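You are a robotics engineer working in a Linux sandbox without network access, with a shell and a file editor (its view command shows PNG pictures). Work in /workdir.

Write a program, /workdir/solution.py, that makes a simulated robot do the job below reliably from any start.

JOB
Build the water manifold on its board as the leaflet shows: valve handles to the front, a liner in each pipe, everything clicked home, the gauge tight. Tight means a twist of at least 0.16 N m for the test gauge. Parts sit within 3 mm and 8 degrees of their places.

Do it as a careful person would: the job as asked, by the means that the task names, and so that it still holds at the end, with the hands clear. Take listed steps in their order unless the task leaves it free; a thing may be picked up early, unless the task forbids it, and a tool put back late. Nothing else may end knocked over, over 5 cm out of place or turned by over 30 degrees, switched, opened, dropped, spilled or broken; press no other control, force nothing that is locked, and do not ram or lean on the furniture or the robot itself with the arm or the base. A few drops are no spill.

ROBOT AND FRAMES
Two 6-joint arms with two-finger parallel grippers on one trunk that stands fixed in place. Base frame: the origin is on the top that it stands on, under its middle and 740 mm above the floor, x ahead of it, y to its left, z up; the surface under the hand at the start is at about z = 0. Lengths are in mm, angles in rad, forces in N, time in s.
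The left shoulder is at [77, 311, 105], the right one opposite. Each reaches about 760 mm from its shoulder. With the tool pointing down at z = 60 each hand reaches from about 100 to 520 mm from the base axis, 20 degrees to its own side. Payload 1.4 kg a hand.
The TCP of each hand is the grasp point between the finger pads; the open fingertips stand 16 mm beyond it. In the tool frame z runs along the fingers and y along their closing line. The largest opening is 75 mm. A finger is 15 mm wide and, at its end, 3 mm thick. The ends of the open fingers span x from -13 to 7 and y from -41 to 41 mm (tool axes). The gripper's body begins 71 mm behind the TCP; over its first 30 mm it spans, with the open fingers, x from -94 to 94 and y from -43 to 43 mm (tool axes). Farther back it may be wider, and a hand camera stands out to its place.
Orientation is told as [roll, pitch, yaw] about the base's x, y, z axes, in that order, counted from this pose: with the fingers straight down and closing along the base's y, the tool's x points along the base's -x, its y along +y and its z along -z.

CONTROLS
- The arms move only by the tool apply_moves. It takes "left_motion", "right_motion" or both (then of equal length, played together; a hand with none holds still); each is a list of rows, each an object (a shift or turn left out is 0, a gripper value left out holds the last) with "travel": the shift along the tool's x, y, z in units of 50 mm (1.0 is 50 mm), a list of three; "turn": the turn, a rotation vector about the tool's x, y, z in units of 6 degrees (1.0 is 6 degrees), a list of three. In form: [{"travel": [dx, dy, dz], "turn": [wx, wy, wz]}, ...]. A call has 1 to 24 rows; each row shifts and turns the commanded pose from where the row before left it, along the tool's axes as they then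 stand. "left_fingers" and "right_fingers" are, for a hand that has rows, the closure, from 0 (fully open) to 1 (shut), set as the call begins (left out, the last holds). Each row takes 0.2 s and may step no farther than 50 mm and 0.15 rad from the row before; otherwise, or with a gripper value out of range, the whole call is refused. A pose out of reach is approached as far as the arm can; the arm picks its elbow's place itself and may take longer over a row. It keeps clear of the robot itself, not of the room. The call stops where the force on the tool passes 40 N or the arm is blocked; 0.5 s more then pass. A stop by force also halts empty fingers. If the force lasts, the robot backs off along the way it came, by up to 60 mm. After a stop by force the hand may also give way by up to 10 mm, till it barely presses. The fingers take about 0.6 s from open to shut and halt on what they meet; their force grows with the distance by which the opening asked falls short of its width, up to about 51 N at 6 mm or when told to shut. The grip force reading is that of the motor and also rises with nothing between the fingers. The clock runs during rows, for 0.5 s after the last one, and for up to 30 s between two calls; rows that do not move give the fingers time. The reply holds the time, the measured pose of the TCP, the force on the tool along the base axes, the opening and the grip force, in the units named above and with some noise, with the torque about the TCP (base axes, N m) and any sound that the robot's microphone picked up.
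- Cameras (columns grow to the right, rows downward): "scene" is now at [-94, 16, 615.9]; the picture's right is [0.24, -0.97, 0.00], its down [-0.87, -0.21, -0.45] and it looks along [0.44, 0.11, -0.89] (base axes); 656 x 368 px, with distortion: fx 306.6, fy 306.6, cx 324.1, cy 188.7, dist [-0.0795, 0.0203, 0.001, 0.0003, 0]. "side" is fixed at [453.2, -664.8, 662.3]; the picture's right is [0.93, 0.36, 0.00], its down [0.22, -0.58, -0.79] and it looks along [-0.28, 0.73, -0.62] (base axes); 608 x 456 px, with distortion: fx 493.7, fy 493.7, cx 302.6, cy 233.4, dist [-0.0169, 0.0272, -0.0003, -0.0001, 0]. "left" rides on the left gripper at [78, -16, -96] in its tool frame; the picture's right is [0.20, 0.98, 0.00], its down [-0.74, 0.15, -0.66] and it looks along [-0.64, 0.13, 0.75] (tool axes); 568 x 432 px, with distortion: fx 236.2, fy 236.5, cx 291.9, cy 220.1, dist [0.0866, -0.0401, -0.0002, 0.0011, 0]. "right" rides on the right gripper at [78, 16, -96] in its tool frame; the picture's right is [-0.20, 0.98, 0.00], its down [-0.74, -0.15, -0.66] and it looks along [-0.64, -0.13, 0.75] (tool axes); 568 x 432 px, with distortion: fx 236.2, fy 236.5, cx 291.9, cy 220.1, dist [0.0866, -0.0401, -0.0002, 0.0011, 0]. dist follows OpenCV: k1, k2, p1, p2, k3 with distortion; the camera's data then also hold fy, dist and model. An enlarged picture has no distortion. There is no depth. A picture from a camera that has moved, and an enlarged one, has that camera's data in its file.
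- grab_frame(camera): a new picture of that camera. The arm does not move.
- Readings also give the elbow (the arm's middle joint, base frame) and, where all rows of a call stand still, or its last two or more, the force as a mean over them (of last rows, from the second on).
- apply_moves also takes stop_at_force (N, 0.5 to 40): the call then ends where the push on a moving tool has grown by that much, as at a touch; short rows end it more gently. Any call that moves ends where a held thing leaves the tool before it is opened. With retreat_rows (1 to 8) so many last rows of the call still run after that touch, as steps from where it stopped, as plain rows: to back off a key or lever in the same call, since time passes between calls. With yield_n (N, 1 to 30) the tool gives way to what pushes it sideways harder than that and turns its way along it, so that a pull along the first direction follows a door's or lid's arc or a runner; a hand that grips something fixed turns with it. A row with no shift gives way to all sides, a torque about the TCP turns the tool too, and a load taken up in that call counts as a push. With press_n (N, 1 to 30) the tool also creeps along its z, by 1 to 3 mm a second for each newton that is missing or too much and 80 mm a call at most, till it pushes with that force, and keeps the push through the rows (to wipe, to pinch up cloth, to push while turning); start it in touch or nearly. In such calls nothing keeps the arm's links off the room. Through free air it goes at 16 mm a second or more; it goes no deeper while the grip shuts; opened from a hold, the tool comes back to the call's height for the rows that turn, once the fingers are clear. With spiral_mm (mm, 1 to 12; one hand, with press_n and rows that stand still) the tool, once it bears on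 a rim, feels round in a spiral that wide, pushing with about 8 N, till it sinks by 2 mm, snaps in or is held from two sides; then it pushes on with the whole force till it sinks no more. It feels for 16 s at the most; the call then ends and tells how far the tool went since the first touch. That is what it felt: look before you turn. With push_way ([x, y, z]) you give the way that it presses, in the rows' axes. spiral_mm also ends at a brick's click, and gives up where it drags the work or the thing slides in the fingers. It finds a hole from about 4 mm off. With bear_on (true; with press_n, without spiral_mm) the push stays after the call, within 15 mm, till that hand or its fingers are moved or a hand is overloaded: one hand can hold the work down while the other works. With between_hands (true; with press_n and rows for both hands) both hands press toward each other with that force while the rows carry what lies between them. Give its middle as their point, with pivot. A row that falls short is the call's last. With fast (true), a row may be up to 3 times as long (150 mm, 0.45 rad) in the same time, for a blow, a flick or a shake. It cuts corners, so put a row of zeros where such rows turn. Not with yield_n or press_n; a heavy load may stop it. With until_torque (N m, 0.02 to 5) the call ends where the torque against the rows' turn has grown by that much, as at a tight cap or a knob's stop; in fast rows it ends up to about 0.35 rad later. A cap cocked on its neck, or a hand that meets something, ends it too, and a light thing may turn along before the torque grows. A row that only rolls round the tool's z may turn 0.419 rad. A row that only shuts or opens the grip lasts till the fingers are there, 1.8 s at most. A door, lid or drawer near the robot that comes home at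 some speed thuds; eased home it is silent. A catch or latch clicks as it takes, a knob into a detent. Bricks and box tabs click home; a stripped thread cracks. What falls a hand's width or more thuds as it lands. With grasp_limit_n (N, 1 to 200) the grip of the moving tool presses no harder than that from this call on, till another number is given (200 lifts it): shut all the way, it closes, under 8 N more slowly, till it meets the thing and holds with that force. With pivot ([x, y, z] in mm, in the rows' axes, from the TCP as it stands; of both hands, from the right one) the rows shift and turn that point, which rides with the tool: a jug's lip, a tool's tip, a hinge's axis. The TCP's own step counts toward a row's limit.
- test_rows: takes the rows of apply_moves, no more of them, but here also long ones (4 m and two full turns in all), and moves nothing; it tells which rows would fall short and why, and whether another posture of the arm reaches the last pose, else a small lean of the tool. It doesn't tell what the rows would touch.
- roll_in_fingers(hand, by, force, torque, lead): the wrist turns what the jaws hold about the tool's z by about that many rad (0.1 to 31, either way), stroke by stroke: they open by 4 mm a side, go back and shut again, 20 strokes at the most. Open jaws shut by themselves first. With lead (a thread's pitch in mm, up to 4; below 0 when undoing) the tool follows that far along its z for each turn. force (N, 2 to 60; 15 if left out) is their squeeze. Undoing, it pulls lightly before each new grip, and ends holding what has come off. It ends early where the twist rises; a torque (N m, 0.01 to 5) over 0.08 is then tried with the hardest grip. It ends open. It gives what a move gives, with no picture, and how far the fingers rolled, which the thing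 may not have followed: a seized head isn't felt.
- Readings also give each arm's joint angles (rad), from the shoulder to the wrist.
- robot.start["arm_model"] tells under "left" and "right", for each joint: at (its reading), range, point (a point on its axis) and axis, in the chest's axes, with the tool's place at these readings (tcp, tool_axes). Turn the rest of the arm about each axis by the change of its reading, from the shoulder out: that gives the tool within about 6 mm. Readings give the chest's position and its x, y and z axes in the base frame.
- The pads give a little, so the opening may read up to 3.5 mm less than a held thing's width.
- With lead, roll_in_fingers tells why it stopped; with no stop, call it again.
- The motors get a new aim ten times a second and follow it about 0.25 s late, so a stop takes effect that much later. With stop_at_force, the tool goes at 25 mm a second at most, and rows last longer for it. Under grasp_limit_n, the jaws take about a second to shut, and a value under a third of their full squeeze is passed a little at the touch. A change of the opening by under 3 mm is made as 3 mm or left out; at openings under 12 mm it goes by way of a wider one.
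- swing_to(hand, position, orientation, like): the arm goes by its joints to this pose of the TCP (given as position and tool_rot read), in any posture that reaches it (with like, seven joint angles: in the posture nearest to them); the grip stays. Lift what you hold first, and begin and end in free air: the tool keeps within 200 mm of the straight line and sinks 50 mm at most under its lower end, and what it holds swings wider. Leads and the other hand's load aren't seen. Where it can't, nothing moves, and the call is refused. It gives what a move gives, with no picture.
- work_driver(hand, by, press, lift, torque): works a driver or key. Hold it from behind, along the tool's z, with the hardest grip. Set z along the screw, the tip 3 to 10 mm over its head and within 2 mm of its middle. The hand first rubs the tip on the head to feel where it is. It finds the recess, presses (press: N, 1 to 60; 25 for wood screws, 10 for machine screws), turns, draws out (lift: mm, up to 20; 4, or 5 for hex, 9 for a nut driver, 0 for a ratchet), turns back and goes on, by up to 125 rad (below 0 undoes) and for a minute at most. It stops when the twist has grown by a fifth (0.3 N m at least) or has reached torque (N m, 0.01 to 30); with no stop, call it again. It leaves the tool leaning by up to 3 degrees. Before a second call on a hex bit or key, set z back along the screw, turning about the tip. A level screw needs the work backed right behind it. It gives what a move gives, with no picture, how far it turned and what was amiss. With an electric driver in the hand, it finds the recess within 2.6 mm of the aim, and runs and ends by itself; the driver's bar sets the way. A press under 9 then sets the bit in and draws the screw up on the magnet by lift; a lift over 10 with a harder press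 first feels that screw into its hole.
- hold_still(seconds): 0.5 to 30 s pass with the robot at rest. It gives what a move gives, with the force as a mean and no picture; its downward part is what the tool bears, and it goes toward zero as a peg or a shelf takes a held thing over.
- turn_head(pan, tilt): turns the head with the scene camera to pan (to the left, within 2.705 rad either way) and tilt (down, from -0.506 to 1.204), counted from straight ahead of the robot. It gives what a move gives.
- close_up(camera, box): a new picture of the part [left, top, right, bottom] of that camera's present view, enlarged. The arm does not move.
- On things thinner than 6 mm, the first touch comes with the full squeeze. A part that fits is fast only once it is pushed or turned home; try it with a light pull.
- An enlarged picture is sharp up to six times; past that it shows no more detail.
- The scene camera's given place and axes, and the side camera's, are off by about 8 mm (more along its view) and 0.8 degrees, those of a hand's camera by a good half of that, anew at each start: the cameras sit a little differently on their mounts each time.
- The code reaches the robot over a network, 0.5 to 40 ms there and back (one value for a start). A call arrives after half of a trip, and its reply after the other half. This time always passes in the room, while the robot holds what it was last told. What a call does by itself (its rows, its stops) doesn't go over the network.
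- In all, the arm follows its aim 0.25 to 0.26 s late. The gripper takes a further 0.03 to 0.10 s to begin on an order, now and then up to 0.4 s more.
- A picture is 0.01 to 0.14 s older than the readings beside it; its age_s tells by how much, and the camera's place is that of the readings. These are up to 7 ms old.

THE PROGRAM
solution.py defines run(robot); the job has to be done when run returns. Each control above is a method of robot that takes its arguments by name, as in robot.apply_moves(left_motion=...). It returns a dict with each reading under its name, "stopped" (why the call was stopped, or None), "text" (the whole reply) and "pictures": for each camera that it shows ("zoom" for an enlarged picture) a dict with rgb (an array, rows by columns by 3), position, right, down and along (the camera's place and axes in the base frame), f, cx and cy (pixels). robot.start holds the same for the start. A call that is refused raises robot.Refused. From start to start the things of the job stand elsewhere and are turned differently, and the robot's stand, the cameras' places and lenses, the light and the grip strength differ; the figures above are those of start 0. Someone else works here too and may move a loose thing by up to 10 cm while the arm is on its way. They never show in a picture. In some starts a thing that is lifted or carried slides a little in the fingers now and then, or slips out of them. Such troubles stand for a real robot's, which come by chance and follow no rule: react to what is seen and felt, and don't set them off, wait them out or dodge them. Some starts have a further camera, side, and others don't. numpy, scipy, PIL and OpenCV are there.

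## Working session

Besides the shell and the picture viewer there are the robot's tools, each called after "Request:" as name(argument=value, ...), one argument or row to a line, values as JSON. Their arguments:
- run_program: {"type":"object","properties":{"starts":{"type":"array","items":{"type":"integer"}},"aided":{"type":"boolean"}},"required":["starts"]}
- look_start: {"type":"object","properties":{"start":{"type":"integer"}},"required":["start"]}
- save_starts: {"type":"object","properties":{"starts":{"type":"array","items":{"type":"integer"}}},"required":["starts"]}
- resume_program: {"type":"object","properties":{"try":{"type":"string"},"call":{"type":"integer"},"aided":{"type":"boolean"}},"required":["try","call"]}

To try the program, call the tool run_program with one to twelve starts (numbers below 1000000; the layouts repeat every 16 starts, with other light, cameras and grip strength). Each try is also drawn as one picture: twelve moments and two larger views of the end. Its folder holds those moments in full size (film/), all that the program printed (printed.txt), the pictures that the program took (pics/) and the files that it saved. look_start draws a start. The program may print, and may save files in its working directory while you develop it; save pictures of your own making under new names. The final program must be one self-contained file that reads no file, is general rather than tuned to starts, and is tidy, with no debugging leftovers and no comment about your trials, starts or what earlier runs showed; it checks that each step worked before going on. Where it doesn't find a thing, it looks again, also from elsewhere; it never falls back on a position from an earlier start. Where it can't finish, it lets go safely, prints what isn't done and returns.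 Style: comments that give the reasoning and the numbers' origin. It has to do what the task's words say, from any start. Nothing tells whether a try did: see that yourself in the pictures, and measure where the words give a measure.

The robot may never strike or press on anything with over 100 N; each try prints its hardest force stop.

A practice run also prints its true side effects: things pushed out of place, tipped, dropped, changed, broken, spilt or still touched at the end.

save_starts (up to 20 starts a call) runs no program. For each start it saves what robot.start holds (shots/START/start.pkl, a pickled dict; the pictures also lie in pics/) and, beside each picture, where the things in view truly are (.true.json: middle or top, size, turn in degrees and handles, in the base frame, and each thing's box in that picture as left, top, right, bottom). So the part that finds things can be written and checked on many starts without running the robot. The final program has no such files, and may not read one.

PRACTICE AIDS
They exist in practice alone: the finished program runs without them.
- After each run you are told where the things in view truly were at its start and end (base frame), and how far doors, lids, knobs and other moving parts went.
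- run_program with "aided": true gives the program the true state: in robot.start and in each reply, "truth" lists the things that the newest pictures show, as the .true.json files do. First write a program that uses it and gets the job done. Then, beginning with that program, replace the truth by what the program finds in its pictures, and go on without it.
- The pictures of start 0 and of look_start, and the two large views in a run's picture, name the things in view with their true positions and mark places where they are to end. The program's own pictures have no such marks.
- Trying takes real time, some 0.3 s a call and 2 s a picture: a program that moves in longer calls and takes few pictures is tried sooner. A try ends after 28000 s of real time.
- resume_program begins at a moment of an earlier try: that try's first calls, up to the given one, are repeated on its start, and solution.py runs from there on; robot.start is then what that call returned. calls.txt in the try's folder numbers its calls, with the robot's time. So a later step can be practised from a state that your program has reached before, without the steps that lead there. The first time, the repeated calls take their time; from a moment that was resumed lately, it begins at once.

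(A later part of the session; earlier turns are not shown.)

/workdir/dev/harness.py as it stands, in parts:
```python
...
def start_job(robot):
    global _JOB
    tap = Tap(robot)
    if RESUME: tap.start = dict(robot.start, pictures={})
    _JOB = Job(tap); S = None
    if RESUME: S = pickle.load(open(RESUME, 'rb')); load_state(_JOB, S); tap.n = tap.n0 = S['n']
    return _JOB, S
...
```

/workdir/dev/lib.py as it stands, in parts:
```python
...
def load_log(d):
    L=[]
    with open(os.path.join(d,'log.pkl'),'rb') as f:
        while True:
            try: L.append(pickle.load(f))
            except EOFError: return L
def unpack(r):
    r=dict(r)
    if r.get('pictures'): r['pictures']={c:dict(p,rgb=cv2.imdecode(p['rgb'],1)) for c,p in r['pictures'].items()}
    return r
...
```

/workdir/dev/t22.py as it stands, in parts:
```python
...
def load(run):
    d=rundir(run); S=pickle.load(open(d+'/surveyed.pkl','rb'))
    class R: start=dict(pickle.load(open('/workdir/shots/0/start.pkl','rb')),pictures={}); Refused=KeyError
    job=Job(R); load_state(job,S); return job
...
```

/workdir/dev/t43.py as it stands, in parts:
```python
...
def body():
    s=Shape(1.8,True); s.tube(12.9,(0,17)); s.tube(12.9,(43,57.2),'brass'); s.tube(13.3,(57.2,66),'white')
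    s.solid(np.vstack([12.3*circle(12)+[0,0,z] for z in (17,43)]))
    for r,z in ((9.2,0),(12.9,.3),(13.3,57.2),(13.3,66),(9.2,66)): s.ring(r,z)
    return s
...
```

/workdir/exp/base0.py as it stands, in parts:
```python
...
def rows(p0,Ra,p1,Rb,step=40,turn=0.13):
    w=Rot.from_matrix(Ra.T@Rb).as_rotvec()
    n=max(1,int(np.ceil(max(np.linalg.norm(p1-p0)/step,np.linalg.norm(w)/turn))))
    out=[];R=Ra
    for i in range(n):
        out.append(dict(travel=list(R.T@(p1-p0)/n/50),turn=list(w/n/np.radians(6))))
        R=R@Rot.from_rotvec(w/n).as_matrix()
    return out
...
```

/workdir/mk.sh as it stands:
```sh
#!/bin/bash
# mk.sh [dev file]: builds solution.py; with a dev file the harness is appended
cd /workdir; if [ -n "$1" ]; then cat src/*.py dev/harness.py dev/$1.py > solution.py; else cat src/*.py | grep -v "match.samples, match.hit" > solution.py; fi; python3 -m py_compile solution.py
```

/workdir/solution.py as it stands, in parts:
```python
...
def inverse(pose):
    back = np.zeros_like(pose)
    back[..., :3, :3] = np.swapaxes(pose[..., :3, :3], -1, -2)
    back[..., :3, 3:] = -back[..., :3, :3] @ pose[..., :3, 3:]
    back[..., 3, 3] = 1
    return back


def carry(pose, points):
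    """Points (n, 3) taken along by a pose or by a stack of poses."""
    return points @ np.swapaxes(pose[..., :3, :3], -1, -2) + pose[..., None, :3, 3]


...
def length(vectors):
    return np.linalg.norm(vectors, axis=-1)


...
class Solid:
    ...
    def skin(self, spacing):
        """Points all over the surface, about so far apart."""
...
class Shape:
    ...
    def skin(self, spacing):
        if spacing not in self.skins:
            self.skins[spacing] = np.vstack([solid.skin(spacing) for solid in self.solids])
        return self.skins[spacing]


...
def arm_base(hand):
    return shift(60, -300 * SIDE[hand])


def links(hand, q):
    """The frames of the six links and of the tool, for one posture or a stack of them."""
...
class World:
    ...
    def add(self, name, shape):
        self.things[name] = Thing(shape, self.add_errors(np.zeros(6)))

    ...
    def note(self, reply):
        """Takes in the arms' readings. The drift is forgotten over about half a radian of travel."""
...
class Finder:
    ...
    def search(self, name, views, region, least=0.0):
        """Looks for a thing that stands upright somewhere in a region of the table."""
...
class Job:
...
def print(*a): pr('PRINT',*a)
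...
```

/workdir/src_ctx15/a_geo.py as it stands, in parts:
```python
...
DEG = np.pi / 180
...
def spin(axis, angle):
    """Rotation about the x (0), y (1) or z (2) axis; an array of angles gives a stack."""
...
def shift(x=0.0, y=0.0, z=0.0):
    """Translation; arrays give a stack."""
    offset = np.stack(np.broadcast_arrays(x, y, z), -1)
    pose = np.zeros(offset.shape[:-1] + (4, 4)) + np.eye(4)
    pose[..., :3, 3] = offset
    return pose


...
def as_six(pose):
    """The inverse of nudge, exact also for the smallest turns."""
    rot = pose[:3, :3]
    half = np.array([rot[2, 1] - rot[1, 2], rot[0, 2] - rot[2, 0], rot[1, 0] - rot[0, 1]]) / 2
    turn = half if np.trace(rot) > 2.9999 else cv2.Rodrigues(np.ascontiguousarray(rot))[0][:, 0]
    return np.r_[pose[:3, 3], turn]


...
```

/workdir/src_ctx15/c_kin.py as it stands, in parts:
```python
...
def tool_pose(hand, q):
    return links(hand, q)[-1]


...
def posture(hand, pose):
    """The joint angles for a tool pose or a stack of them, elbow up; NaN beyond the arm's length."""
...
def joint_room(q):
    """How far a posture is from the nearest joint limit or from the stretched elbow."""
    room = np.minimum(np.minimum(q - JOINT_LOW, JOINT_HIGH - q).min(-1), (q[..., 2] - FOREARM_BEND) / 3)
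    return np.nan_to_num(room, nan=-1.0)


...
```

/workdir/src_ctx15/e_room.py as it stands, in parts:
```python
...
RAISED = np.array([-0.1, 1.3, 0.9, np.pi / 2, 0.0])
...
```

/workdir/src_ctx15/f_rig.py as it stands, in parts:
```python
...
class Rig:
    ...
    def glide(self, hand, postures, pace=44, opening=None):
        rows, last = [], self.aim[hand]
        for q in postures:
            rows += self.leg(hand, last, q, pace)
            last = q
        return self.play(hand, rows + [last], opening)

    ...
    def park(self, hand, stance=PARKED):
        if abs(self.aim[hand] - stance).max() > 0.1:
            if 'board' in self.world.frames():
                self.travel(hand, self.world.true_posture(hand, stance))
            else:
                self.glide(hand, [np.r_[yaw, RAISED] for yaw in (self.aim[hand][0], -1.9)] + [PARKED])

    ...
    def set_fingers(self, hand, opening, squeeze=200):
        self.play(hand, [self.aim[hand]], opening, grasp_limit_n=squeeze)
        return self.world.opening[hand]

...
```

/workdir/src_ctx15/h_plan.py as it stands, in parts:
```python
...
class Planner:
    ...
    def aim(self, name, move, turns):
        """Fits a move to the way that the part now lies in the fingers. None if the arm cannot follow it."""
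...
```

Request:
run_program(
  starts=[222,219,221,215],
)

```text
start 222: the program ran to its end; ended at 1265 s after 983 calls; force stops 0; side effects: none; picture: runs/060_start222/film.png
truly, at the start (base frame, mm): brass manifold bar middle [377.0, -140.0, 26.0], turned -91.0 degrees; pipe liner middle [285.0, -427.0, 18.0], turned -90.0 degrees; pipe liner middle [285.0, -469.0, 18.0], turned -90.0 degrees; pipe liner middle [284.0, -511.0, 18.0], turned -89.0 degrees; pipe liner middle [285.0, -553.0, 18.0], turned -90.0 degrees; saddle clamp middle [271.0, 228.0, 9.0], turned -109.0 degrees; saddle clamp middle [286.0, 165.0, 9.0], turned -81.0 degrees; test gauge middle [390.0, 265.0, 31.0], turned -90.0 degrees; red ball valve middle [168.0, 90.0, 33.0], turned -72.0 degrees; blue ball valve middle [235.0, 295.0, 33.0], turned -68.0 degrees; white ball valve middle [168.0, 16.0, 33.0], turned -100.0 degrees; orange ball valve middle [294.0, 66.0, 33.0], turned -97.0 degrees; red pipe length middle [360.0, -469.0, 48.0], turned -90.0 degrees; blue pipe length middle [360.0, -553.0, 48.0], turned -90.0 degrees; white pipe length middle [360.0, -427.0, 48.0], turned -90.0 degrees; orange pipe length middle [360.0, -511.0, 48.0], turned -90.0 degrees
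truly, at the end (base frame, mm): brass manifold bar middle [255.0, -155.0, 56.0], turned -90.0 degrees; pipe liner middle [255.0, -103.0, 182.0], turned -14.0 degrees; pipe liner middle [255.0, -158.0, 182.0], turned -27.0 degrees; pipe liner middle [255.0, -215.0, 182.0], turned -14.0 degrees; pipe liner middle [255.0, -271.0, 182.0], turned -27.0 degrees; saddle clamp middle [255.0, 8.0, 65.0], turned -90.0 degrees; saddle clamp middle [255.0, -318.0, 65.0], turned 90.0 degrees; test gauge middle [255.0, -43.0, 81.0], turned -45.0 degrees; red ball valve middle [249.0, -102.0, 94.0], turned -90.0 degrees; blue ball valve middle [249.0, -159.0, 94.0], turned -90.0 degrees; white ball valve middle [249.0, -215.0, 94.0], turned -89.0 degrees; orange ball valve middle [249.0, -271.0, 94.0], turned -90.0 degrees; red pipe length middle [255.0, -103.0, 148.0], turned 46.0 degrees; blue pipe length middle [255.0, -159.0, 148.0], turned 1.0 degrees; white pipe length middle [255.0, -215.0, 148.0], turned -59.0 degrees; orange pipe length middle [255.0, -271.0, 148.0], turned -45.0 degrees

start 219: the program ran to its end; ended at 1074 s after 817 calls; force stops 0; side effects: none; picture: runs/060_start219/film.png
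truly, at the start (base frame, mm): brass manifold bar middle [360.0, 89.0, 26.0], turned -93.0 degrees; pipe liner middle [285.0, -127.0, 18.0], turned -90.0 degrees; pipe liner middle [285.0, -169.0, 18.0], turned -90.0 degrees; pipe liner middle [285.0, -211.0, 18.0], turned -90.0 degrees; pipe liner middle [285.0, -253.0, 18.0], turned -90.0 degrees; saddle clamp middle [402.0, 483.0, 9.0], turned -73.0 degrees; saddle clamp middle [449.0, 382.0, 9.0], turned -60.0 degrees; test gauge middle [390.0, 565.0, 31.0], turned -90.0 degrees; red ball valve middle [211.0, 382.0, 33.0], turned -113.0 degrees; blue ball valve middle [193.0, 556.0, 33.0], turned -104.0 degrees; white ball valve middle [366.0, 347.0, 33.0], turned -80.0 degrees; orange ball valve middle [256.0, 451.0, 33.0], turned -78.0 degrees; red pipe length middle [360.0, -169.0, 48.0], turned -90.0 degrees; blue pipe length middle [360.0, -253.0, 48.0], turned -90.0 degrees; white pipe length middle [360.0, -127.0, 48.0], turned -90.0 degrees; orange pipe length middle [360.0, -211.0, 48.0], turned -90.0 degrees
truly, at the end (base frame, mm): brass manifold bar middle [255.0, 145.0, 56.0], turned -90.0 degrees; pipe liner middle [255.0, 197.0, 182.0], turned -64.0 degrees; pipe liner middle [255.0, 141.0, 182.0], turned -72.0 degrees; pipe liner middle [254.0, 85.0, 182.0], turned -74.0 degrees; pipe liner middle [255.0, 29.0, 182.0], turned -44.0 degrees; saddle clamp middle [255.0, 308.0, 65.0], turned -90.0 degrees; saddle clamp middle [255.0, -18.0, 65.0], turned -90.0 degrees; test gauge middle [255.0, 257.0, 81.0], turned 180.0 degrees; red ball valve middle [249.0, 197.0, 94.0], turned -91.0 degrees; blue ball valve middle [249.0, 141.0, 94.0], turned -90.0 degrees; white ball valve middle [249.0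, 85.0, 94.0], turned -90.0 degrees; orange ball valve middle [249.0, 29.0, 94.0], turned -90.0 degrees; red pipe length middle [255.0, 197.0, 148.0], turned -45.0 degrees; blue pipe length middle [255.0, 141.0, 148.0], turned -45.0 degrees; white pipe length middle [254.0, 85.0, 148.0], turned -60.0 degrees; orange pipe length middle [255.0, 29.0, 148.0], turned -44.0 degrees

start 221: the program ran to its end; ended at 1050 s after 766 calls; force stops 0; side effects: none; picture: runs/060_start221/film.png
truly, at the start (base frame, mm): brass manifold bar middle [398.0, 96.0, 26.0], turned -94.0 degrees; pipe liner middle [285.0, -127.0, 18.0], turned -90.0 degrees; pipe liner middle [285.0, -169.0, 18.0], turned -90.0 degrees; pipe liner middle [285.0, -211.0, 18.0], turned -90.0 degrees; pipe liner middle [285.0, -253.0, 18.0], turned -90.0 degrees; saddle clamp middle [242.0, 529.0, 9.0], turned -79.0 degrees; saddle clamp middle [365.0, 454.0, 9.0], turned -69.0 degrees; test gauge middle [390.0, 565.0, 31.0], turned -90.0 degrees; red ball valve middle [310.0, 529.0, 33.0], turned -78.0 degrees; blue ball valve middle [195.0, 419.0, 33.0], turned -122.0 degrees; white ball valve middle [371.0, 347.0, 33.0], turned -77.0 degrees; orange ball valve middle [289.0, 401.0, 33.0], turned -117.0 degrees; red pipe length middle [360.0, -169.0, 48.0], turned -90.0 degrees; blue pipe length middle [360.0, -253.0, 48.0], turned -90.0 degrees; white pipe length middle [360.0, -127.0, 48.0], turned -90.0 degrees; orange pipe length middle [360.0, -211.0, 48.0], turned -90.0 degrees
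truly, at the end (base frame, mm): brass manifold bar middle [255.0, 145.0, 56.0], turned -90.0 degrees; pipe liner middle [255.0, 198.0, 182.0], turned -60.0 degrees; pipe liner middle [255.0, 141.0, 182.0], turned -61.0 degrees; pipe liner middle [255.0, 85.0, 182.0], turned -81.0 degrees; pipe liner middle [255.0, 29.0, 182.0], turned -45.0 degrees; saddle clamp middle [255.0, 308.0, 65.0], turned -90.0 degrees; saddle clamp middle [255.0, -18.0, 65.0], turned -90.0 degrees; test gauge middle [255.0, 257.0, 81.0], turned 150.0 degrees; red ball valve middle [249.0, 197.0, 94.0], turned -90.0 degrees; blue ball valve middle [249.0, 141.0, 94.0], turned -90.0 degrees; white ball valve middle [249.0, 85.0, 94.0], turned -90.0 degrees; orange ball valve middle [249.0, 29.0, 94.0], turned -90.0 degrees; red pipe length middle [255.0, 197.0, 148.0], turned -59.0 degrees; blue pipe length middle [255.0, 141.0, 148.0], turned -45.0 degrees; white pipe length middle [255.0, 85.0, 148.0], turned -58.0 degrees; orange pipe length middle [255.0, 29.0, 148.0], turned -45.0 degrees

start 215: the program ran to its end; ended at 1085 s after 795 calls; force stops 0; side effects: none; picture: runs/060_start215/film.png
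truly, at the start (base frame, mm): brass manifold bar middle [386.0, 138.0, 26.0], turned -81.0 degrees; pipe liner middle [285.0, -127.0, 18.0], turned -90.0 degrees; pipe liner middle [285.0, -169.0, 18.0], turned -90.0 degrees; pipe liner middle [285.0, -211.0, 18.0], turned -90.0 degrees; pipe liner middle [285.0, -253.0, 18.0], turned -90.0 degrees; saddle clamp middle [412.0, 468.0, 9.0], turned -78.0 degrees; saddle clamp middle [315.0, 444.0, 9.0], turned -66.0 degrees; test gauge middle [390.0, 565.0, 31.0], turned -90.0 degrees; red ball valve middle [307.0, 523.0, 33.0], turned -102.0 degrees; blue ball valve middle [181.0, 568.0, 33.0], turned -100.0 degrees; white ball valve middle [374.0, 363.0, 33.0], turned -99.0 degrees; orange ball valve middle [187.0, 430.0, 33.0], turned -103.0 degrees; red pipe length middle [360.0, -169.0, 48.0], turned -90.0 degrees; blue pipe length middle [360.0, -253.0, 48.0], turned -90.0 degrees; white pipe length middle [360.0, -127.0, 48.0], turned -90.0 degrees; orange pipe length middle [360.0, -211.0, 48.0], turned -90.0 degrees
truly, at the end (base frame, mm): brass manifold bar middle [255.0, 145.0, 56.0], turned -90.0 degrees; pipe liner middle [255.0, 197.0, 182.0], turned -57.0 degrees; pipe liner middle [255.0, 141.0, 182.0], turned -72.0 degrees; pipe liner middle [255.0, 85.0, 182.0], turned -82.0 degrees; pipe liner middle [255.0, 29.0, 182.0], turned -44.0 degrees; saddle clamp middle [255.0, 308.0, 65.0], turned -90.0 degrees; saddle clamp middle [255.0, -18.0, 65.0], turned -90.0 degrees; test gauge middle [255.0, 257.0, 81.0], turned -177.0 degrees; red ball valve middle [249.0, 197.0, 94.0], turned -90.0 degrees; blue ball valve middle [249.0, 141.0, 94.0], turned -90.0 degrees; white ball valve middle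 [249.0, 85.0, 94.0], turned -89.0 degrees; orange ball valve middle [249.0, 29.0, 94.0], turned -89.0 degrees; red pipe length middle [255.0, 197.0, 148.0], turned -57.0 degrees; blue pipe length middle [255.0, 141.0, 148.0], turned -30.0 degrees; white pipe length middle [255.0, 85.0, 148.0], turned -60.0 degrees; orange pipe length middle [255.0, 29.0, 148.0], turned -44.0 degrees
```

```bash
cd /workdir && for d in runs/060_*; do echo "== $d"; grep -E "PRINT|>> .*(stop|clear of|short|reach|own)|END" $d/out.txt | sed 's/  */ /g' | cut -c1-330 | head -30; done
```

```text
== runs/060_start215
795 1085 PRINT The manifold is built.
795 1085 END cpu 123
== runs/060_start219
433 583 >> apply_moves stopped in row 2 (right hand): the arm was blocked; the commanded pose is now the measured one
683 904 >> apply_moves left hand out of reach, approached as far as the arm can: row 2 (row 2: the arm would meet the robot's body; short by 7.0 mm and 0.0 rad)
683 904 PRINT Trying again: the left arm was stopped.
691 913 >> apply_moves left hand out of reach, approached as far as the arm can: row 3 (row 3: the arm would meet the robot's body; short by 14.0 mm and 0.0 rad)
691 913 PRINT Trying again: the left arm was stopped.
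817 1074 PRINT The manifold is built.
817 1074 END cpu 119
== runs/060_start221
593 814 PRINT Trying again: the fingers did not close on the red cap.
724 980 PRINT Trying again: the left arm has no free way.
766 1050 PRINT The manifold is built.
766 1050 END cpu 134
== runs/060_start222
853 1101 >> apply_moves right hand out of reach, approached as far as the arm can: row 4 (row 4: the arm would meet the robot's body; short by 4.0 mm and 0.0 rad)
853 1101 PRINT Trying again: the right arm was stopped.
929 1190 PRINT Trying again: the fingers did not close on the orange cap.
983 1265 PRINT The manifold is built.
983 1265 END cpu 133
```

```bash
cd /workdir && awk '$1>=845 && $1<=875' runs/060_start222/out.txt | sed 's/  */ /g' | cut -c1-200 | grep -v " push " | head -50; echo ......; awk '$1>=676 && $1<=705' runs/060_start219/out.txt | sed 's/  */ /g' | cut -c1-200 | grep -v " push " | head -40; echo ......; awk '$1>=425 && $1<=440' runs/060_start219/out.txt | sed 's/  */ /g' | cut -c1-200 | head -30
```

```text
849 1092 fit right strain 2.1 board 10/85/32; bar 5/87/51; gauge 100/93/94; first clamp 66/90/91; red valve 60/81/90; red pipe 35/94/95; red cap 100/91/93; blue pipe 22/93/65; blue liner 41/92/90
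849 1092 HOME red cap off [ 0. -0.1 0.5 0.6 1.9 0. ] 
849 1092 == checkpoint red cap done
849 1092 plan blue cap right 1.87 pitch 15 blue pipe 
851 1098 fit right strain 3.0 liner rack 67/97/96; blue cap 100/79/81; orange cap 100/82/86
851 1098 fit right strain 0.4 blue cap 100/79/80
851 1098 plan blue cap right 1.90 pitch 15 blue pipe 
853 1101 >> apply_moves right hand out of reach, approached as far as the arm can: row 4 (row 4: the arm would meet the robot's body; short by 4.0 mm and 0.0 rad)
853 1101 PRINT Trying again: the right arm was stopped.
855 1103 == checkpoint blue cap backed off
855 1103 plan blue cap right 2.47 pitch 15 blue pipe 
858 1110 fit right strain 3.9 board 23/71/62; bar 7/85/87; pipe rack 44/88/95; liner rack 39/92/92; second clamp 100/68/87; blue cap 100/76/94; orange valve 27/72/71
858 1110 fit right strain 0.6 blue cap 100/76/95
858 1110 plan blue cap right 2.53 pitch 15 blue pipe 
865 1118 fit right strain 2.9 blue cap 70/92/58
865 1118 picked blue cap width 24.0 hold [-3.4 0.9 3.7 -0.3 0.9 -0. ]
865 1118 == checkpoint blue cap picked
867 1122 fit right strain 3.3 board 10/74/43; bar 11/73/84; gauge 96/81/97; first clamp 60/74/88; red valve 91/84/89; red pipe 37/71/96; red cap 100/74/90; blue valve 66/85/81; blue pipe 60/86/89; blu
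867 1122 fit right strain 0.7 blue cap 71/82/79
867 1122 sight off [ 0.5 -3.6 48.8 -41.7 -195.1 0.9] hold [-3.9 1. 3.6 -0.2 1.4 -0. ] 
869 1124 fit right strain 0.9 gauge 32/83/68; red valve 29/95/79; red pipe 37/90/93; red cap 93/89/92; blue pipe 37/97/81; blue liner 17/92/50
869 1124 fit right strain 0.9 blue cap 70/93/93
869 1124 sight off [ 0.6 -0.7 27.3 0.1 -15.8 0.2] hold [-3.4 1. 3.8 -0.4 0.8 -0. ] 
870 1124 fit scene strain 3.1 red valve 12/93/83; red pipe 26/90/92; red cap 100/87/85; blue valve 51/92/79; blue pipe 57/97/86; blue liner 14/90/50; white valve 72/95/92; white pipe 58/93/87; white l
870 1124 fit scene strain 0.9 blue cap 47/93/89
870 1124 cross off [ 0.8 -1. 27.4 1.4 -12.9 -0.3] 
......
678 895 fit left strain 2.1 gauge 13/87/91; red valve 55/88/83; red pipe 36/92/87; red cap 100/89/89; blue valve 72/82/90; blue pipe 60/87/95; blue liner 61/96/94; white valve 18/79/83
678 895 HOME red cap off [-0. -0. 0.7 3.3 -1.3 0. ] 
678 895 == checkpoint red cap done
678 895 plan blue cap left 3.17 pitch 30 blue pipe 
680 900 fit left strain 1.1 liner rack 27/96/87; blue cap 100/91/89; orange cap 31/90/78
680 900 fit left strain 0.1 blue cap 100/91/89
680 900 plan blue cap left 3.17 pitch 30 blue pipe 
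683 904 >> apply_moves left hand out of reach, approached as far as the arm can: row 2 (row 2: the arm would meet the robot's body; short by 7.0 mm and 0.0 rad)
683 904 PRINT Trying again: the left arm was stopped.
686 908 == checkpoint blue cap backed off
686 908 plan blue cap left 4.42 pitch 40 blue pipe 
689 910 fit left strain 1.4 pipe rack 32/96/91; liner rack 54/96/94; blue cap 100/84/95
689 910 fit left strain 0.4 blue cap 100/85/95
689 910 plan blue cap left 4.42 pitch 40 blue pipe 
691 913 >> apply_moves left hand out of reach, approached as far as the arm can: row 3 (row 3: the arm would meet the robot's body; short by 14.0 mm and 0.0 rad)
691 913 PRINT Trying again: the left arm was stopped.
693 916 == checkpoint blue cap backed off
693 916 plan blue cap right 4.76 pitch 35 blue pipe 
700 940 fit right strain 4.6 board 56/88/91; bar 31/68/88; second clamp 61/74/90; red valve 38/59/75; red pipe 21/76/65; blue valve 40/46/31; blue pipe 34/85/78; blue cap 100/76/95; white valve 42/74/
700 940 fit right strain 4.5 board 56/88/92; bar 31/68/88; second clamp 61/74/90; red valve 38/57/75; red pipe 21/76/65; blue pipe 34/85/78; blue cap 100/76/95; white valve 42/73/80; white pipe 37/76/
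700 940 fit right strain 1.1 blue valve 40/46/34
700 940 fit right strain 0.4 blue cap 100/76/95
700 940 plan blue cap right 3.92 pitch 35 blue pipe 
......
425 575 lowered off [ 0.8 -0.3 2.1 4.9 -9.5 -4.9]
426 576 push [-3.1, -7.5, -1.8] [0.05, 0.01, 0.0] [-1.5 0.2 0.8]
427 577 push [2.7, 6.7, 12.4] [-0.14, 0.06, -0.04] [-0.7 -1. 0.2]
428 578 push [0.5, 2.5, 17.5] [-0.21, 0.08, 0.01] [-1.6 -1.5 -1.6]
429 579 push [-1.6, -3.1, 16.4] [-0.06, -0.01, 0.02] [-2.5 -2. -2.8]
430 580 push [-2.0, -3.0, 19.3] [0.0, 0.06, -0.02] [-3.5 -3.1 -5.9]
431 581 push [0.5, 1.2, 25.9] [-0.04, 0.02, 0.05] [ -4.4 -2.5 -11.4]
432 582 >> apply_moves heard: snap
432 582 push [0.3, 5.3, 33.0] [-0.03, 0.0, -0.02] [ -4.6 -2.7 -13. ]
433 583 >> apply_moves stopped in row 2 (right hand): the arm was blocked; the commanded pose is now the measured one
433 583 push [1.0, 2.8, 4.9] [-0.13, -0.01, -0.05] [-1.9 0.6 0.2]
433 583 pressed 1
438 587 fit right strain 2.4 board 25/94/95; bar 16/95/50; gauge 55/96/96; first clamp 44/79/95; red valve 90/71/84; red pipe 70/88/74; blue valve 91/77/92; blue pipe 80/77/87; white valve 32/94/86
438 587 HOME blue pipe off [-0.5 -0. 0.2 2. 12.3 0. ] 
438 587 == checkpoint blue pipe done
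438 587 plan white pipe right 0.98 pitch 20 white valve 
```

```bash
cd /workdir && grep -n "guarded" src/*.py | head; grep -l "robot's body" runs/*/out.txt | wc -l; grep -c "robot's body" runs/*/out.txt | grep -v ":0" | tr '\n' ' '; grep -ln "guard\|robot's body" dev/*.py
```

```text
src/b_models.py:225:def guarded_shape(side):
src/d_see.py:217:        self.guarded = {hand: guarded_shape(side) for hand, side in SIDE.items()}
src/e_room.py:83:        guarded = np.vstack([tips, fingers, self.world.guarded[self.hand].skin(14)])
src/e_room.py:85:            own = carry(inverse(read[link]) @ read[6], guarded)
18
runs/030_start0/out.txt:1 runs/032_start5/out.txt:1 runs/034_start1/out.txt:6 runs/035_start9/out.txt:6 runs/039_start25/out.txt:16 runs/042_start32/out.txt:2 runs/044_start35/out.txt:2 runs/048_start113/out.txt:1 runs/048_start126/out.txt:1 runs/050_start119/out.txt:2 runs/050_start125/out.txt:1 runs/051_start142/out.txt:1 runs/052_start161/out.txt:1 runs/052_start166/out.txt:2 runs/052_start171/out.txt:1 runs/052_start174/out.txt:1 runs/060_start219/out.txt:2 runs/060_start222/out.txt:1 dev/t45.py
dev/t76.py
```

```bash
cd /workdir && cat dev/t76.py; sed -n 205,245p src/b_models.py
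```

```text
__name__='x'
exec(open('/workdir/dev/t65.py').read())
import re,glob
for f in sorted(glob.glob('/workdir/runs/0[345]*/out.txt')):
  d=os.path.dirname(f)
  if not os.path.exists(d+'/log.pkl'): continue
  hits=[(int(l.split()[0]),l) for l in open(f) if "robot's body" in l]
  if not hits: continue
  L=load_log(d); n0=int(open(f).readline().split()[0]) if 'RESUME=' in open(d+'/solution.py').read().splitlines()[-1] else 0
  if n0: continue
  job=Job(type('R',(),dict(start=dict(pickle.load(open('/workdir/shots/0/start.pkl','rb')),pictures={}),Refused=KeyError))); w=job.world
  for n,l in hits[:4]:
    r=unpack(L[n][2]); h='left' if 'left hand' in l else 'right'; w.note(r); P=links(h,w.q[h][None]); T=P[6][0]
    pts={'guard':carry(T,w.guarded[h].skin(6)),'cam':carry(T,w.body[h][-1][1].skin(6)),'fore':np.vstack([carry(P[k][0],s.skin(10)) for k,s in w.body[h][1:4]])}
    out=[]
    for k,p in pts.items():
        dist=length(p[:,:2]); i=np.argmin(dist+np.maximum(0,p[:,2]-70)); j=np.argmin(length(p[:,:2]-np.c_[np.clip(p[:,0],-220,0),0*p[:,0]]))
        out.append('%s %s'%(k,p[j].round().astype(int)))
    print(os.path.basename(d)[:12],n,h,T[:3,3].round().astype(int),re.search('short by.*',l)[0][9:16],*out)


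def palm_shape():
    """The fingers' rail, the motor behind it and the wrist's housing, in tool axes."""
    shape = Shape(5)
    shape.box((-94, 8), (-58, 58), (-96, -66))
    shape.tube(32, (-195, -96), at=(-44, 0))
    return shape


def camera_shape(side):
    """The hand camera on its stalk, with room for the play in its mount."""
    shape = Shape(5)
    centre = shift(84, 17 * side, -104) @ spin(2, 0.2 * side) @ spin(1, -0.71)
    shape.solid(carry(centre, np.array([(x, y, z) for x in (-17, 17) for y in (-17, 17) for z in (-17, 17)], float)))
    shape.solid([(x, y0 + y, z0 + z) for x, y0, z0 in ((-20, 0, -125), (80, 17 * side, -104))
                 for y in (-6, 6) for z in (-6, 6)])
    return shape


def guarded_shape(side):
    """The palm and the camera as the robot keeps them off its own arm, mapped with test_rows."""
    shape = Shape(5)
    shape.box((-94, 8), (-44, 44), (-96, -58))
    shape.tube(17, (-125, -100), at=(84, 18 * side))
    return shape


def link_shape(xs, half_width, zs):
    shape = Shape(5)
    shape.box(xs, (-half_width, half_width), zs)
    return shape


def post_shape(radius, top):
    shape = Shape(5)
    shape.tube(radius, (0, top))
    return shape
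```

```bash
cd /workdir && cat dev/t65.py | head -30; cat dev/t45.py | head -40; grep -l "test_rows" dev/*.py
```

```text
exec(open('/workdir/dev/lib.py').read())
def vat(run,n):
    d=rundir(run); L=load_log(d)
    class R: start=dict(pickle.load(open('/workdir/shots/0/start.pkl','rb')),pictures={}); Refused=KeyError
    job=Job(R); V=[v for v in load_all(d+'/views.pkl') if v[1]==n and v[0]=='before'][0]; S=V[3]; load_state(job,S)
    r=unpack(L[S['i']][2]); p=r['pictures'].get('zoom') or r['pictures'][V[2]]
    return job,View(V[2],p,job.rig.table_colour[V[2]])
def show(name,leads,k=4):
    return ' | '.join('%.2f %d/%d/%d %s %s t%d'%(l.merit,100*l.match.shown[name],100*l.match.edges[name],100*l.match.colour[name],l.parent[:5],l.place.round().astype(int),lean(l.pose)/DEG) for l in sorted(leads,key=lambda l:-l.merit)[:k])
if __name__=='__main__':
  name='white valve'
  for n,place,r in ((288,(371,342),130),(289,(382,249),24),(291,(381,250),130),(292,(381,250),24),(315,(300,480),130),(316,(300,480),24),(318,(300,480),130),(319,(300,480),24),(341,(360,300),130),(342,(360,300),24)):
    job,view=vat('041_start29',n); t=time.time(); L=job.finder.fallen(name,[view],around(place,r)); print(n,'%.0fs'%(time.time()-t),show(name,L,3))
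from lib import *
R='039_start25'; L=load_log(rundir(R))
for n,v in ((693,691),(739,737),(791,789),(804,802),(807,802)):
    job,view=view_at(R,v); w=job.world; h='right'
    q=read_posture(L[n][2],h)
    for tag,qq in (('read',q),('true',w.true_posture(h,q))):
        poses=links(h,qq); g=w.guarded[h].skin(14); o=[]
        for link, top, radius in ((0, 105, 35), (1, 48, 46), (1, 264, 38)):
            own=carry(inverse(poses[link])@poses[6],g); own[:,2]-=np.clip(own[:,2],0,top); i=length(own).argmin(); o.append((round(length(own)[i]-radius,1),g[i].round().tolist()))
        print(n,tag,qq.round(2),o)
dev/x10.py
dev/x11.py
dev/x9.py
```

```bash
cd /workdir && export OMP_NUM_THREADS=1 && cat dev/lib.py | head -40; cat > dev/t103.py <<'EOF'
# guard events: where the arm ended, what was asked, and the modelled gaps
__name__='x'
exec(open('/workdir/dev/t65.py').read())
import re,glob
for f in sorted(glob.glob('/workdir/runs/0[456]*/out.txt')):
  d=os.path.dirname(f)
  if not os.path.exists(d+'/log.pkl'): continue
  hits=[(int(l.split()[0]),l) for l in open(f) if "robot's body" in l]
  if not hits: continue
  n0=1 if 'RESUME=' in open(d+'/solution.py').read().splitlines()[-1] else 0
  if n0: continue
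  L=load_log(d)
  job=Job(type('R',(),dict(start=dict(pickle.load(open('/workdir/shots/0/start.pkl','rb')),pictures={}),Refused=KeyError))); w=job.world
  for n,l in hits[:4]:
    r=unpack(L[n][2]); h='left' if 'left hand' in l else 'right'; w.note(r); q=w.q[h]; P=links(h,q); T=P[6]
    op=w.opening[h]
    fingers = np.vstack([w.things[f'{h} finger {sign}'].shape.skin(5)+ [0, sign * op / 2, 0] for sign in (-1, 1)])
    g=np.vstack([fingers,w.guarded[h].skin(6)]); o=[]
    for link, top, radius in ((0, 105, 35), (1, 48, 46), (1, 264, 38)):
        own=carry(inverse(P[link])@P[6],g); own[:,2]-=np.clip(own[:,2],0,top); i=length(own).argmin(); o.append('%.0f%s'%(length(own)[i]-radius,g[i].round().astype(int).tolist()))
    allp=np.vstack([carry(T,g)]+[carry(P[k],s.skin(10)) for k,s in w.body[h] if k>1])
    mast=length(allp[:,:2]-np.c_[np.clip(allp[:,0],-220,0),0*allp[:,0]]); j=mast.argmin()
    oth=length(allp[:,:2]-arm_base(h)[:2,3]*[1,-1]); k=oth.argmin()
    print(os.path.basename(d)[:12],n,h,T[:3,3].round().astype(int),'q',q.round(2),re.search('short by.*',l)[0][9:16],'\n     own',*o,'mast %.0f'%mast[j],allp[j].round().astype(int),'other %.0f'%oth[k],allp[k].round().astype(int))
EOF
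python3 dev/t103.py
```

```text
import glob,pickle,json,time,sys,os
for _f in sorted(glob.glob('/workdir/src/*.py')): exec(compile(open(_f).read(),_f,'exec'))
np.set_printoptions(precision=3,suppress=True,linewidth=170)
def draw(view,rgb,samples,hit=None,sc=1.6,extra=None):
    m=cv2.resize(np.ascontiguousarray(rgb[:,:,::-1]),None,fx=sc,fy=sc,interpolation=cv2.INTER_CUBIC)
    def dot(p,c,r=14):
        if abs(p).max()<5000: cv2.circle(m,tuple(int(a) for a in ((p+.5)*sc-.5)*16),r,c,-1,cv2.LINE_AA,4)
    if samples is not None:
        for i,p in enumerate(samples.pixels): dot(p,(0,255,0) if hit is None or hit[i] else (255,0,255))
    if extra is not None:
        for p in extra: dot(p,(255,255,0))
    return m
def head_pose(pic):
    A=np.array([pic['right'],pic['down'],pic['along']],float); u,_,v=np.linalg.svd(A); T=shift(*pic['position']); T[:3,:3]=(u@v).T; return T
def truth(s):
    T={}
    for f in sorted(glob.glob(f'/workdir/shots/{s}/pics/*.true.json')):
        for t in json.load(open(f))['things']: T[(t['name'],tuple(t['centre']))]=t
    return list(T.values())
def mont(ims,cols,name,w=None):
    w=w or ims[0].shape[1]; ims=[cv2.resize(m,(w,int(w*m.shape[0]/m.shape[1])),interpolation=cv2.INTER_AREA) for m in ims]; rows=[]
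    for i in range(0,len(ims),cols):
        r=ims[i:i+cols]; H=max(m.shape[0] for m in r)
        rows.append(np.hstack([np.pad(m,((0,H-m.shape[0]),(0,0),(0,0))) for m in r]+[np.zeros((H,w,3),np.uint8)]*(cols-len(r))))
    cv2.imwrite(name,np.vstack(rows))
def load_log(d):
    L=[]
    with open(os.path.join(d,'log.pkl'),'rb') as f:
        while True:
            try: L.append(pickle.load(f))
            except EOFError: return L
def unpack(r):
    r=dict(r)
    if r.get('pictures'): r['pictures']={c:dict(p,rgb=cv2.imdecode(p['rgb'],1)) for c,p in r['pictures'].items()}
    return r
class Replay:
    Refused=Exception
    def __init__(s,d): s.L=load_log(d); s.start=unpack(s.L[0][2]); s.i=0
    def __getattr__(s,name):
        def f(**k):
048_start113 709 left [ 128 -221   72] q [ 1.39  0.68  1.18  0.77  1.25 -0.67] 16.0 mm 
     own 358[96, -30, -125] 298[96, -30, -125] 243[88, -34, -125] mast 75 [ 74  14 344] other 58 [  91 -250  173]
048_start126 895 right [ 110 -422   41] q [-1.11 -0.61  2.56  0.99  1.78  0.66] 9.0 mm  
     own 47[88, 2, -100] 21[8, -44, -85] 29[8, -44, -85] mast 130 [  18 -129  327] other 431 [  18 -129  327]
050_start119 614 left [ 129 -228   68] q [ 1.31  0.75  1.11  0.84  0.94 -0.95] 13.0 mm 
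     own 393[88, -34, -125] 332[88, -34, -125] 265[80, -34, -125] mast 97 [ 94  25 360] other 72 [ 113 -252  176]
050_start119 621 left [ 128 -227   76] q [ 1.35  0.47  1.66  0.14  1.17 -0.35] 10.0 mm 
     own 343[96, -30, -125] 298[96, -30, -125] 294[88, -34, -125] mast 87 [ 85  18 307] other 78 [ 103 -235   70]
050_start125 745 left [78  1 60] q [1.36 0.51 1.53 1.35 1.39 0.32] 6.0 mm  
     own 221[96, -6, -100] 159[96, -6, -100] 116[96, -6, -125] mast 43 [ 33  28 181] other 140 [ 128 -178  212]
051_start142 859 right [ 114 -423   33] q [-1.11 -0.59  2.59  0.95  1.77  0.66] 6.0 mm  
     own 49[88, 2, -100] 21[8, -44, -96] 29[8, -44, -96] mast 134 [  19 -133  331] other 435 [  19 -133  331]
052_start161 651 left [ 133 -219   67] q [ 1.38  0.69  1.17  0.79  1.25 -0.68] 12.0 mm 
     own 359[96, -30, -125] 298[96, -30, -125] 242[88, -34, -125] mast 78 [ 76  16 323] other 60 [  89 -247  167]
052_start166 605 left [  82 -179   71] q [ 1.44  0.44  1.59  0.53  1.19 -0.57] 11.0 mm 
     own 305[96, -30, -125] 257[96, -30, -125] 251[88, -34, -125] mast 60 [ 59   8 356] other 78 [  97 -231  177]
052_start166 612 left [  86 -180   77] q [ 1.33  0.56  1.4   0.81  0.8  -1.18] 11.0 mm 
     own 364[88, -34, -125] 312[80, -34, -125] 262[-88, -44, -96] mast 91 [ 88  21 356] other 80 [  97 -229  196]
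052_start171 655 left [ 116 -190   44] q [ 1.4   0.61  1.39  0.7   1.25 -0.64] 8.0 mm  
     own 327[96, -30, -125] 272[96, -30, -125] 245[88, -34, -125] mast 71 [ 70  11 369] other 74 [  97 -236  144]
052_start174 914 right [ 111 -422   39] q [-1.11 -0.61  2.57  0.98  1.78  0.66] 8.0 mm  
     own 47[88, 2, -100] 21[8, -44, -85] 29[8, -44, -85] mast 131 [  18 -130  328] other 432 [  18 -130  328]
060_start219 683 left [ 118 -191   42] q [ 1.4   0.62  1.38  0.69  1.25 -0.65] 7.0 mm  
     own 329[96, -30, -125] 274[96, -30, -125] 246[88, -34, -125] mast 72 [ 71  13 301] other 74 [  99 -237  142]
060_start219 691 left [ 117 -188   70] q [ 1.44  0.39  1.7   0.31  1.51 -0.11] 14.0 mm 
     own 297[100, -22, -125] 253[100, -22, -125] 254[100, -22, -125] mast 60 [ 59   7 344] other 81 [  70 -219  174]
060_start222 853 right [ 111 -419   42] q [-1.1  -0.61  2.56  1.01  1.79  0.67] 4.0 mm  
     own 47[88, 2, -100] 20[8, -44, -85] 28[8, -44, -85] mast 130 [  15 -129  326] other 431 [  15 -129  326]
```

```bash
cd /workdir && cat dev/x11.py; sed -n 208,222p src/d_see.py; grep -n "body" src/d_see.py | head
```

```text
def run(robot):
    job,S=start_job(robot); rig,w=job.rig,job.world; out=[]
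    h='right'; rig.park('left'); q0=np.array([0.0,0.0,1.6,1.3,np.pi/2,0]); RS=np.arange(262,110,-8)
    rig.glide(h,[np.r_[rig.aim[h][0],RAISED],q0]); rig.set_fingers(h,39)
    for z in (15,50,100):
        for p in range(-10,61,10):
            for hd in range(-100,101,20):
                T=arm_base(h)@shift(RS,0,z)@spin(2,hd*DEG)@spin(1,np.pi-p*DEG); q=posture(h,T); Ta=shift(40,0,10)@T[0]; qa=posture(h,Ta)
                if joint_room(q[8])<0.0 or joint_room(qa)<0.0: continue
                Ts=list(tool_pose(h,np.linspace(q0,qa,6)))+list(T); rows=[]
                for a,b in zip(Ts,Ts[1:]):
                    s=as_six(inverse(a)@b); rows.append({'travel':(s[:3]/50).tolist(),'turn':(s[3:]/(6*DEG)).tolist()})
                try: t=robot.test_rows(**{h+'_motion':rows})['text']
                except robot.Refused as e: t='REFUSED '+str(e)
                out.append((z,p,hd,T,t))
    pickle.dump(out,open('rows.pkl','wb'))
        for hand, side in SIDE.items():
            self.slots[hand] = self.add_errors(np.r_[self.OFFSET, self.BENDING, self.FOOT, self.DRIFT])
            self.slots[hand + ' camera'] = self.add_errors(self.HAND_MOUNT)
            for sign in (-1, 1):
                self.things[f'{hand} finger {sign}'] = Thing(finger_shape(sign), None)
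        self.body = {hand: [(1, link_shape((-28, 28), 32, (-25, 295))), (2, link_shape((-40, 280), 38, (-10, 95))),
                            (3, link_shape((-35, 100), 38, (-35, 35))), (3, link_shape((42, 106), 32, (30, 100))),
                            (0, post_shape(52, 140)), (6, palm_shape()), (6, camera_shape(side))]
                     for hand, side in SIDE.items()}
        self.guarded = {hand: guarded_shape(side) for hand, side in SIDE.items()}

    def add_errors(self, spread):
        n = len(self.state)
        self.state = np.r_[self.state, np.zeros(len(spread))]
        self.cover = np.pad(self.cover, (0, len(spread)))
213:        self.body = {hand: [(1, link_shape((-28, 28), 32, (-25, 295))), (2, link_shape((-40, 280), 38, (-10, 95))),
331:            for link, shape in self.body[hand][:-1 if hand == camera else None]:
```

```bash
cd /workdir && cat > dev/x12.py <<'EOF'
def run(robot):
    job,S=start_job(robot); rig,w=job.rig,job.world; out=[]
    def probe(h,q0,tool,tag):
        T=shift(z=np.arange(90,4,-5))@tool; q=posture(h,T)
        ok=joint_room(q)>0
        if not ok[-4]: return
        T=T[ok]; qa=q[ok][0]
        Ts=list(tool_pose(h,np.linspace(q0,qa,6)))+list(T[1:]); rows=[]
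        for a,b in zip(Ts,Ts[1:]):
            s=as_six(inverse(a)@b); rows.append({'travel':(s[:3]/50).tolist(),'turn':(s[3:]/(6*DEG)).tolist()})
        try: t=robot.test_rows(**{h+'_motion':rows})['text']
        except robot.Refused as e: t='REFUSED '+str(e)
        out.append((h,tag,np.array(Ts[1:]),t))
    h='right'; rig.park('left'); q0=np.array([0.0,0.0,1.6,1.3,np.pi/2,0])
    rig.glide(h,[np.r_[rig.aim[h][0],RAISED],q0]); rig.set_fingers(h,39)
    for ang in range(-120,121,10):
        for r in (120,132,144,160):
            for hd in (0,60,-60):
                probe(h,q0,arm_base(h)@spin(2,ang*DEG)@shift(r,0,0)@spin(2,hd*DEG)@spin(1,np.pi-15*DEG),(ang,r,hd))
    rig.park('right'); h='left'; q0=np.array([1.0,0.3,1.3,1.0,np.pi/2,0])
    rig.glide(h,[np.r_[-1.9,RAISED],np.r_[1.0,RAISED],q0]); rig.set_fingers(h,39)
    for x in range(70,171,20):
        for y in range(-240,-139,20):
            for p in (30,45):
                for hd in (-60,-90,-120):
                    probe(h,q0,shift(x,y,0)@spin(2,hd*DEG)@spin(1,np.pi-p*DEG),(x,y,p,hd))
    pickle.dump(out,open('rows.pkl','wb'))
EOF
./mk.sh x12; grep -n "^def shift" -A12 src/a_geo.py
```

```text
45:def shift(x=0.0, y=0.0, z=0.0):
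46-    """Translation; arrays give a stack."""
47-    offset = np.stack(np.broadcast_arrays(x, y, z), -1)
48-    pose = np.zeros(offset.shape[:-1] + (4, 4)) + np.eye(4)
49-    pose[..., :3, 3] = offset
50-    return pose
51-
52-
53-def nudge(six):
54-    """The pose given by a shift and a rotation vector."""
55-    pose = shift(*six[:3])
56-    pose[:3, :3] = cv2.Rodrigues(np.array(six[3:], float))[0]
57-    return pose
```

Request:
resume_program(
  try="060_start222",
  call=1,
)

```text
start 222: the program ran to its end; ended at 39 s after 525 calls; force stops 0; side effects: none; picture: runs/061_start222/film.png
truly, at the start (base frame, mm): brass manifold bar middle [377.0, -140.0, 26.0], turned -91.0 degrees; pipe liner middle [285.0, -427.0, 18.0], turned -90.0 degrees; pipe liner middle [285.0, -469.0, 18.0], turned -90.0 degrees; pipe liner middle [284.0, -511.0, 18.0], turned -89.0 degrees; pipe liner middle [285.0, -553.0, 18.0], turned -90.0 degrees; saddle clamp middle [271.0, 228.0, 9.0], turned -109.0 degrees; saddle clamp middle [286.0, 165.0, 9.0], turned -81.0 degrees; test gauge middle [390.0, 265.0, 31.0], turned -90.0 degrees; red ball valve middle [168.0, 90.0, 33.0], turned -72.0 degrees; blue ball valve middle [235.0, 295.0, 33.0], turned -68.0 degrees; white ball valve middle [168.0, 16.0, 33.0], turned -100.0 degrees; orange ball valve middle [294.0, 66.0, 33.0], turned -97.0 degrees; red pipe length middle [360.0, -469.0, 48.0], turned -90.0 degrees; blue pipe length middle [360.0, -553.0, 48.0], turned -90.0 degrees; white pipe length middle [360.0, -427.0, 48.0], turned -90.0 degrees; orange pipe length middle [360.0, -511.0, 48.0], turned -90.0 degrees
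truly, at the end (base frame, mm): brass manifold bar middle [377.0, -140.0, 26.0], turned -91.0 degrees; pipe liner middle [285.0, -427.0, 18.0], turned -90.0 degrees; pipe liner middle [285.0, -469.0, 18.0], turned -90.0 degrees; pipe liner middle [284.0, -511.0, 18.0], turned -89.0 degrees; pipe liner middle [285.0, -553.0, 18.0], turned -90.0 degrees; saddle clamp middle [271.0, 228.0, 9.0], turned -109.0 degrees; saddle clamp middle [286.0, 165.0, 9.0], turned -81.0 degrees; test gauge middle [390.0, 265.0, 31.0], turned -90.0 degrees; red ball valve middle [168.0, 90.0, 33.0], turned -72.0 degrees; blue ball valve middle [235.0, 295.0, 33.0], turned -68.0 degrees; white ball valve middle [168.0, 16.0, 33.0], turned -100.0 degrees; orange ball valve middle [294.0, 66.0, 33.0], turned -97.0 degrees; red pipe length middle [360.0, -469.0, 48.0], turned -90.0 degrees; blue pipe length middle [360.0, -553.0, 48.0], turned -90.0 degrees; white pipe length middle [360.0, -427.0, 48.0], turned -90.0 degrees; orange pipe length middle [360.0, -511.0, 48.0], turned -90.0 degrees
```

```bash
cd /workdir && cp clean_059.py solution.py && export OMP_NUM_THREADS=1 && tail -3 runs/061_start222/out.txt | cut -c1-200; cat > dev/t104.py <<'EOF'
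import pickle,re,numpy as np
out=pickle.load(open('/workdir/runs/061_start222/rows.pkl','rb'))
print(len(out)); 
seen=set()
for h,tag,T,t in out:
    k=re.sub(r'[\d.]+','N',t)[:90]
    if k not in seen and len(seen)<5: seen.add(k); print(h,tag,t[:330])
def first(T,t):
    m=re.search(r"row (\d+): the arm would meet",t)
    return None if not m else int(m[1])
for hd in (0,60,-60):
    print('heading',hd,' z of the first row refused; columns r=120,132,144,160')
    for ang in range(-120,121,10):
        row=[]
        for r in (120,132,144,160):
            e=[o for o in out if o[0]=='right' and o[1]==(ang,r,hd)]
            if not e: row.append('  .'); continue
            n=first(*e[0][2:]); row.append(' ok' if n is None else '%3d'%e[0][2][n-1][2,3])
        print('%5d'%ang,*row,end=' |' if (ang//10+12)%5<4 else '\n')
EOF
python3 dev/t104.py
```

```text
516
right (-120, 120, 0) right hand would fall short: row 5, 6, 7, 8, 9, 10, 11, 12, 13, 14, 15, 16, 17, 18, 19, 20, 21, 22 (row 5: the arm would meet the robot's body; short by 36.0 mm and 0.227 rad; no clear posture reaches the last pose from here; it does with the tool turned by [0.506, 0.122, -0.105] rad about the base axes)
right (-120, 120, 60) right hand would fall short: row 13, 14, 15, 16, 17, 18, 19, 20, 21, 22 (row 13: the arm would meet the robot's body; short by 4.0 mm and 0.0 rad; no clear posture reaches the last pose from here; it does with the tool turned by [0.506, -0.122, 0.087] rad about the base axes)
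right (-120, 120, -60) right hand would fall short: row 20, 21, 22 (row 20: the arm would meet the robot's body; short by 7.0 mm and 0.0 rad; no clear posture reaches the last pose from here; it does with the tool turned by [0.175, -0.192, -0.052] rad about the base axes)
right (-120, 132, 60) right hand would fall short: row 19, 20, 21, 22 (row 19: the arm would meet the robot's body; short by 4.0 mm and 0.0 rad; no clear posture reaches the last pose from here; it does with the tool turned by [0.244, -0.07, 0.052] rad about the base axes)
right (-120, 132, -60) every row is in reach
heading 0  z of the first row refused; columns r=120,132,144,160
 -120  90  90  89  80 | -110  90  90  89  80 | -100  90  90  90  80 |  -90  90  90  89  80 |  -80  90  90  90  85
  -70  90  90  89  85 |  -60  90  90  89  85 |  -50  90  90  89  85 |  -40  89  90  89  85 |  -30  90  90  89  90
  -20  90  90  89  90 |  -10  90  90  89  80 |    0  90  90  89  80 |   10  90  90  89  85 |   20  90  90  89  85
   30  90  90  89  85 |   40  90  90  89  85 |   50  90  90  89  85 |   60  90  90  89  85 |   70  90  90  90  85
   80  90  90  89  85 |   90  90  90  89  80 |  100  90  90  89  80 |  110  90  90  89  80 |  120  90  90  89  80
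heading 60  z of the first row refused; columns r=120,132,144,160
 -120  50  20  ok  ok | -110  70  45  15  ok | -100  70  65  30  ok |  -90  70  65  30  ok |  -80  70  50  25  ok
  -70  50  25   5  ok |  -60  45  ok  ok  ok |  -50  40  ok  ok  ok |  -40  40  ok  ok  ok |  -30  ok  ok  ok  ok
  -20  ok  ok  ok  ok |  -10  40  ok  ok  ok |    0  40  ok  ok  ok |   10  40  ok  ok  ok |   20  40  ok  ok  ok
   30  ok  ok  ok  ok |   40  ok  ok  ok  ok |   50  20  ok  ok  ok |   60  60  25  ok  ok |   70  70  55  25  ok
   80  70  70  35   5 |   90  70  70  35   5 |  100  70  55  25  ok |  110  55  30   5  ok |  120  15  ok  ok  ok
heading -60  z of the first row refused; columns r=120,132,144,160
 -120  15  ok  ok  ok | -110  55  30   5  ok | -100  70  50  25  ok |  -90  70  65  30  ok |  -80  70  65  30  ok
  -70  70  45  15  ok |  -60  45  20  ok  ok |  -50  30  ok  ok  ok |  -40  30  ok  ok  ok |  -30  30  ok  ok  ok
  -20  ok  ok  ok  ok |  -10  ok  ok  ok  ok |    0  ok  ok  ok  ok |   10  ok  ok  ok  ok |   20  ok  ok  ok  ok
   30  ok  ok  ok  ok |   40  ok  ok  ok  ok |   50  ok  ok  ok  ok |   60  25  ok  ok  ok |   70  60  35  10  ok
   80  70  55  30  ok |   90  70  70  35   5 |  100  70  70  35  ok |  110  70  50  20  ok |  120  50  20  ok  ok
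```

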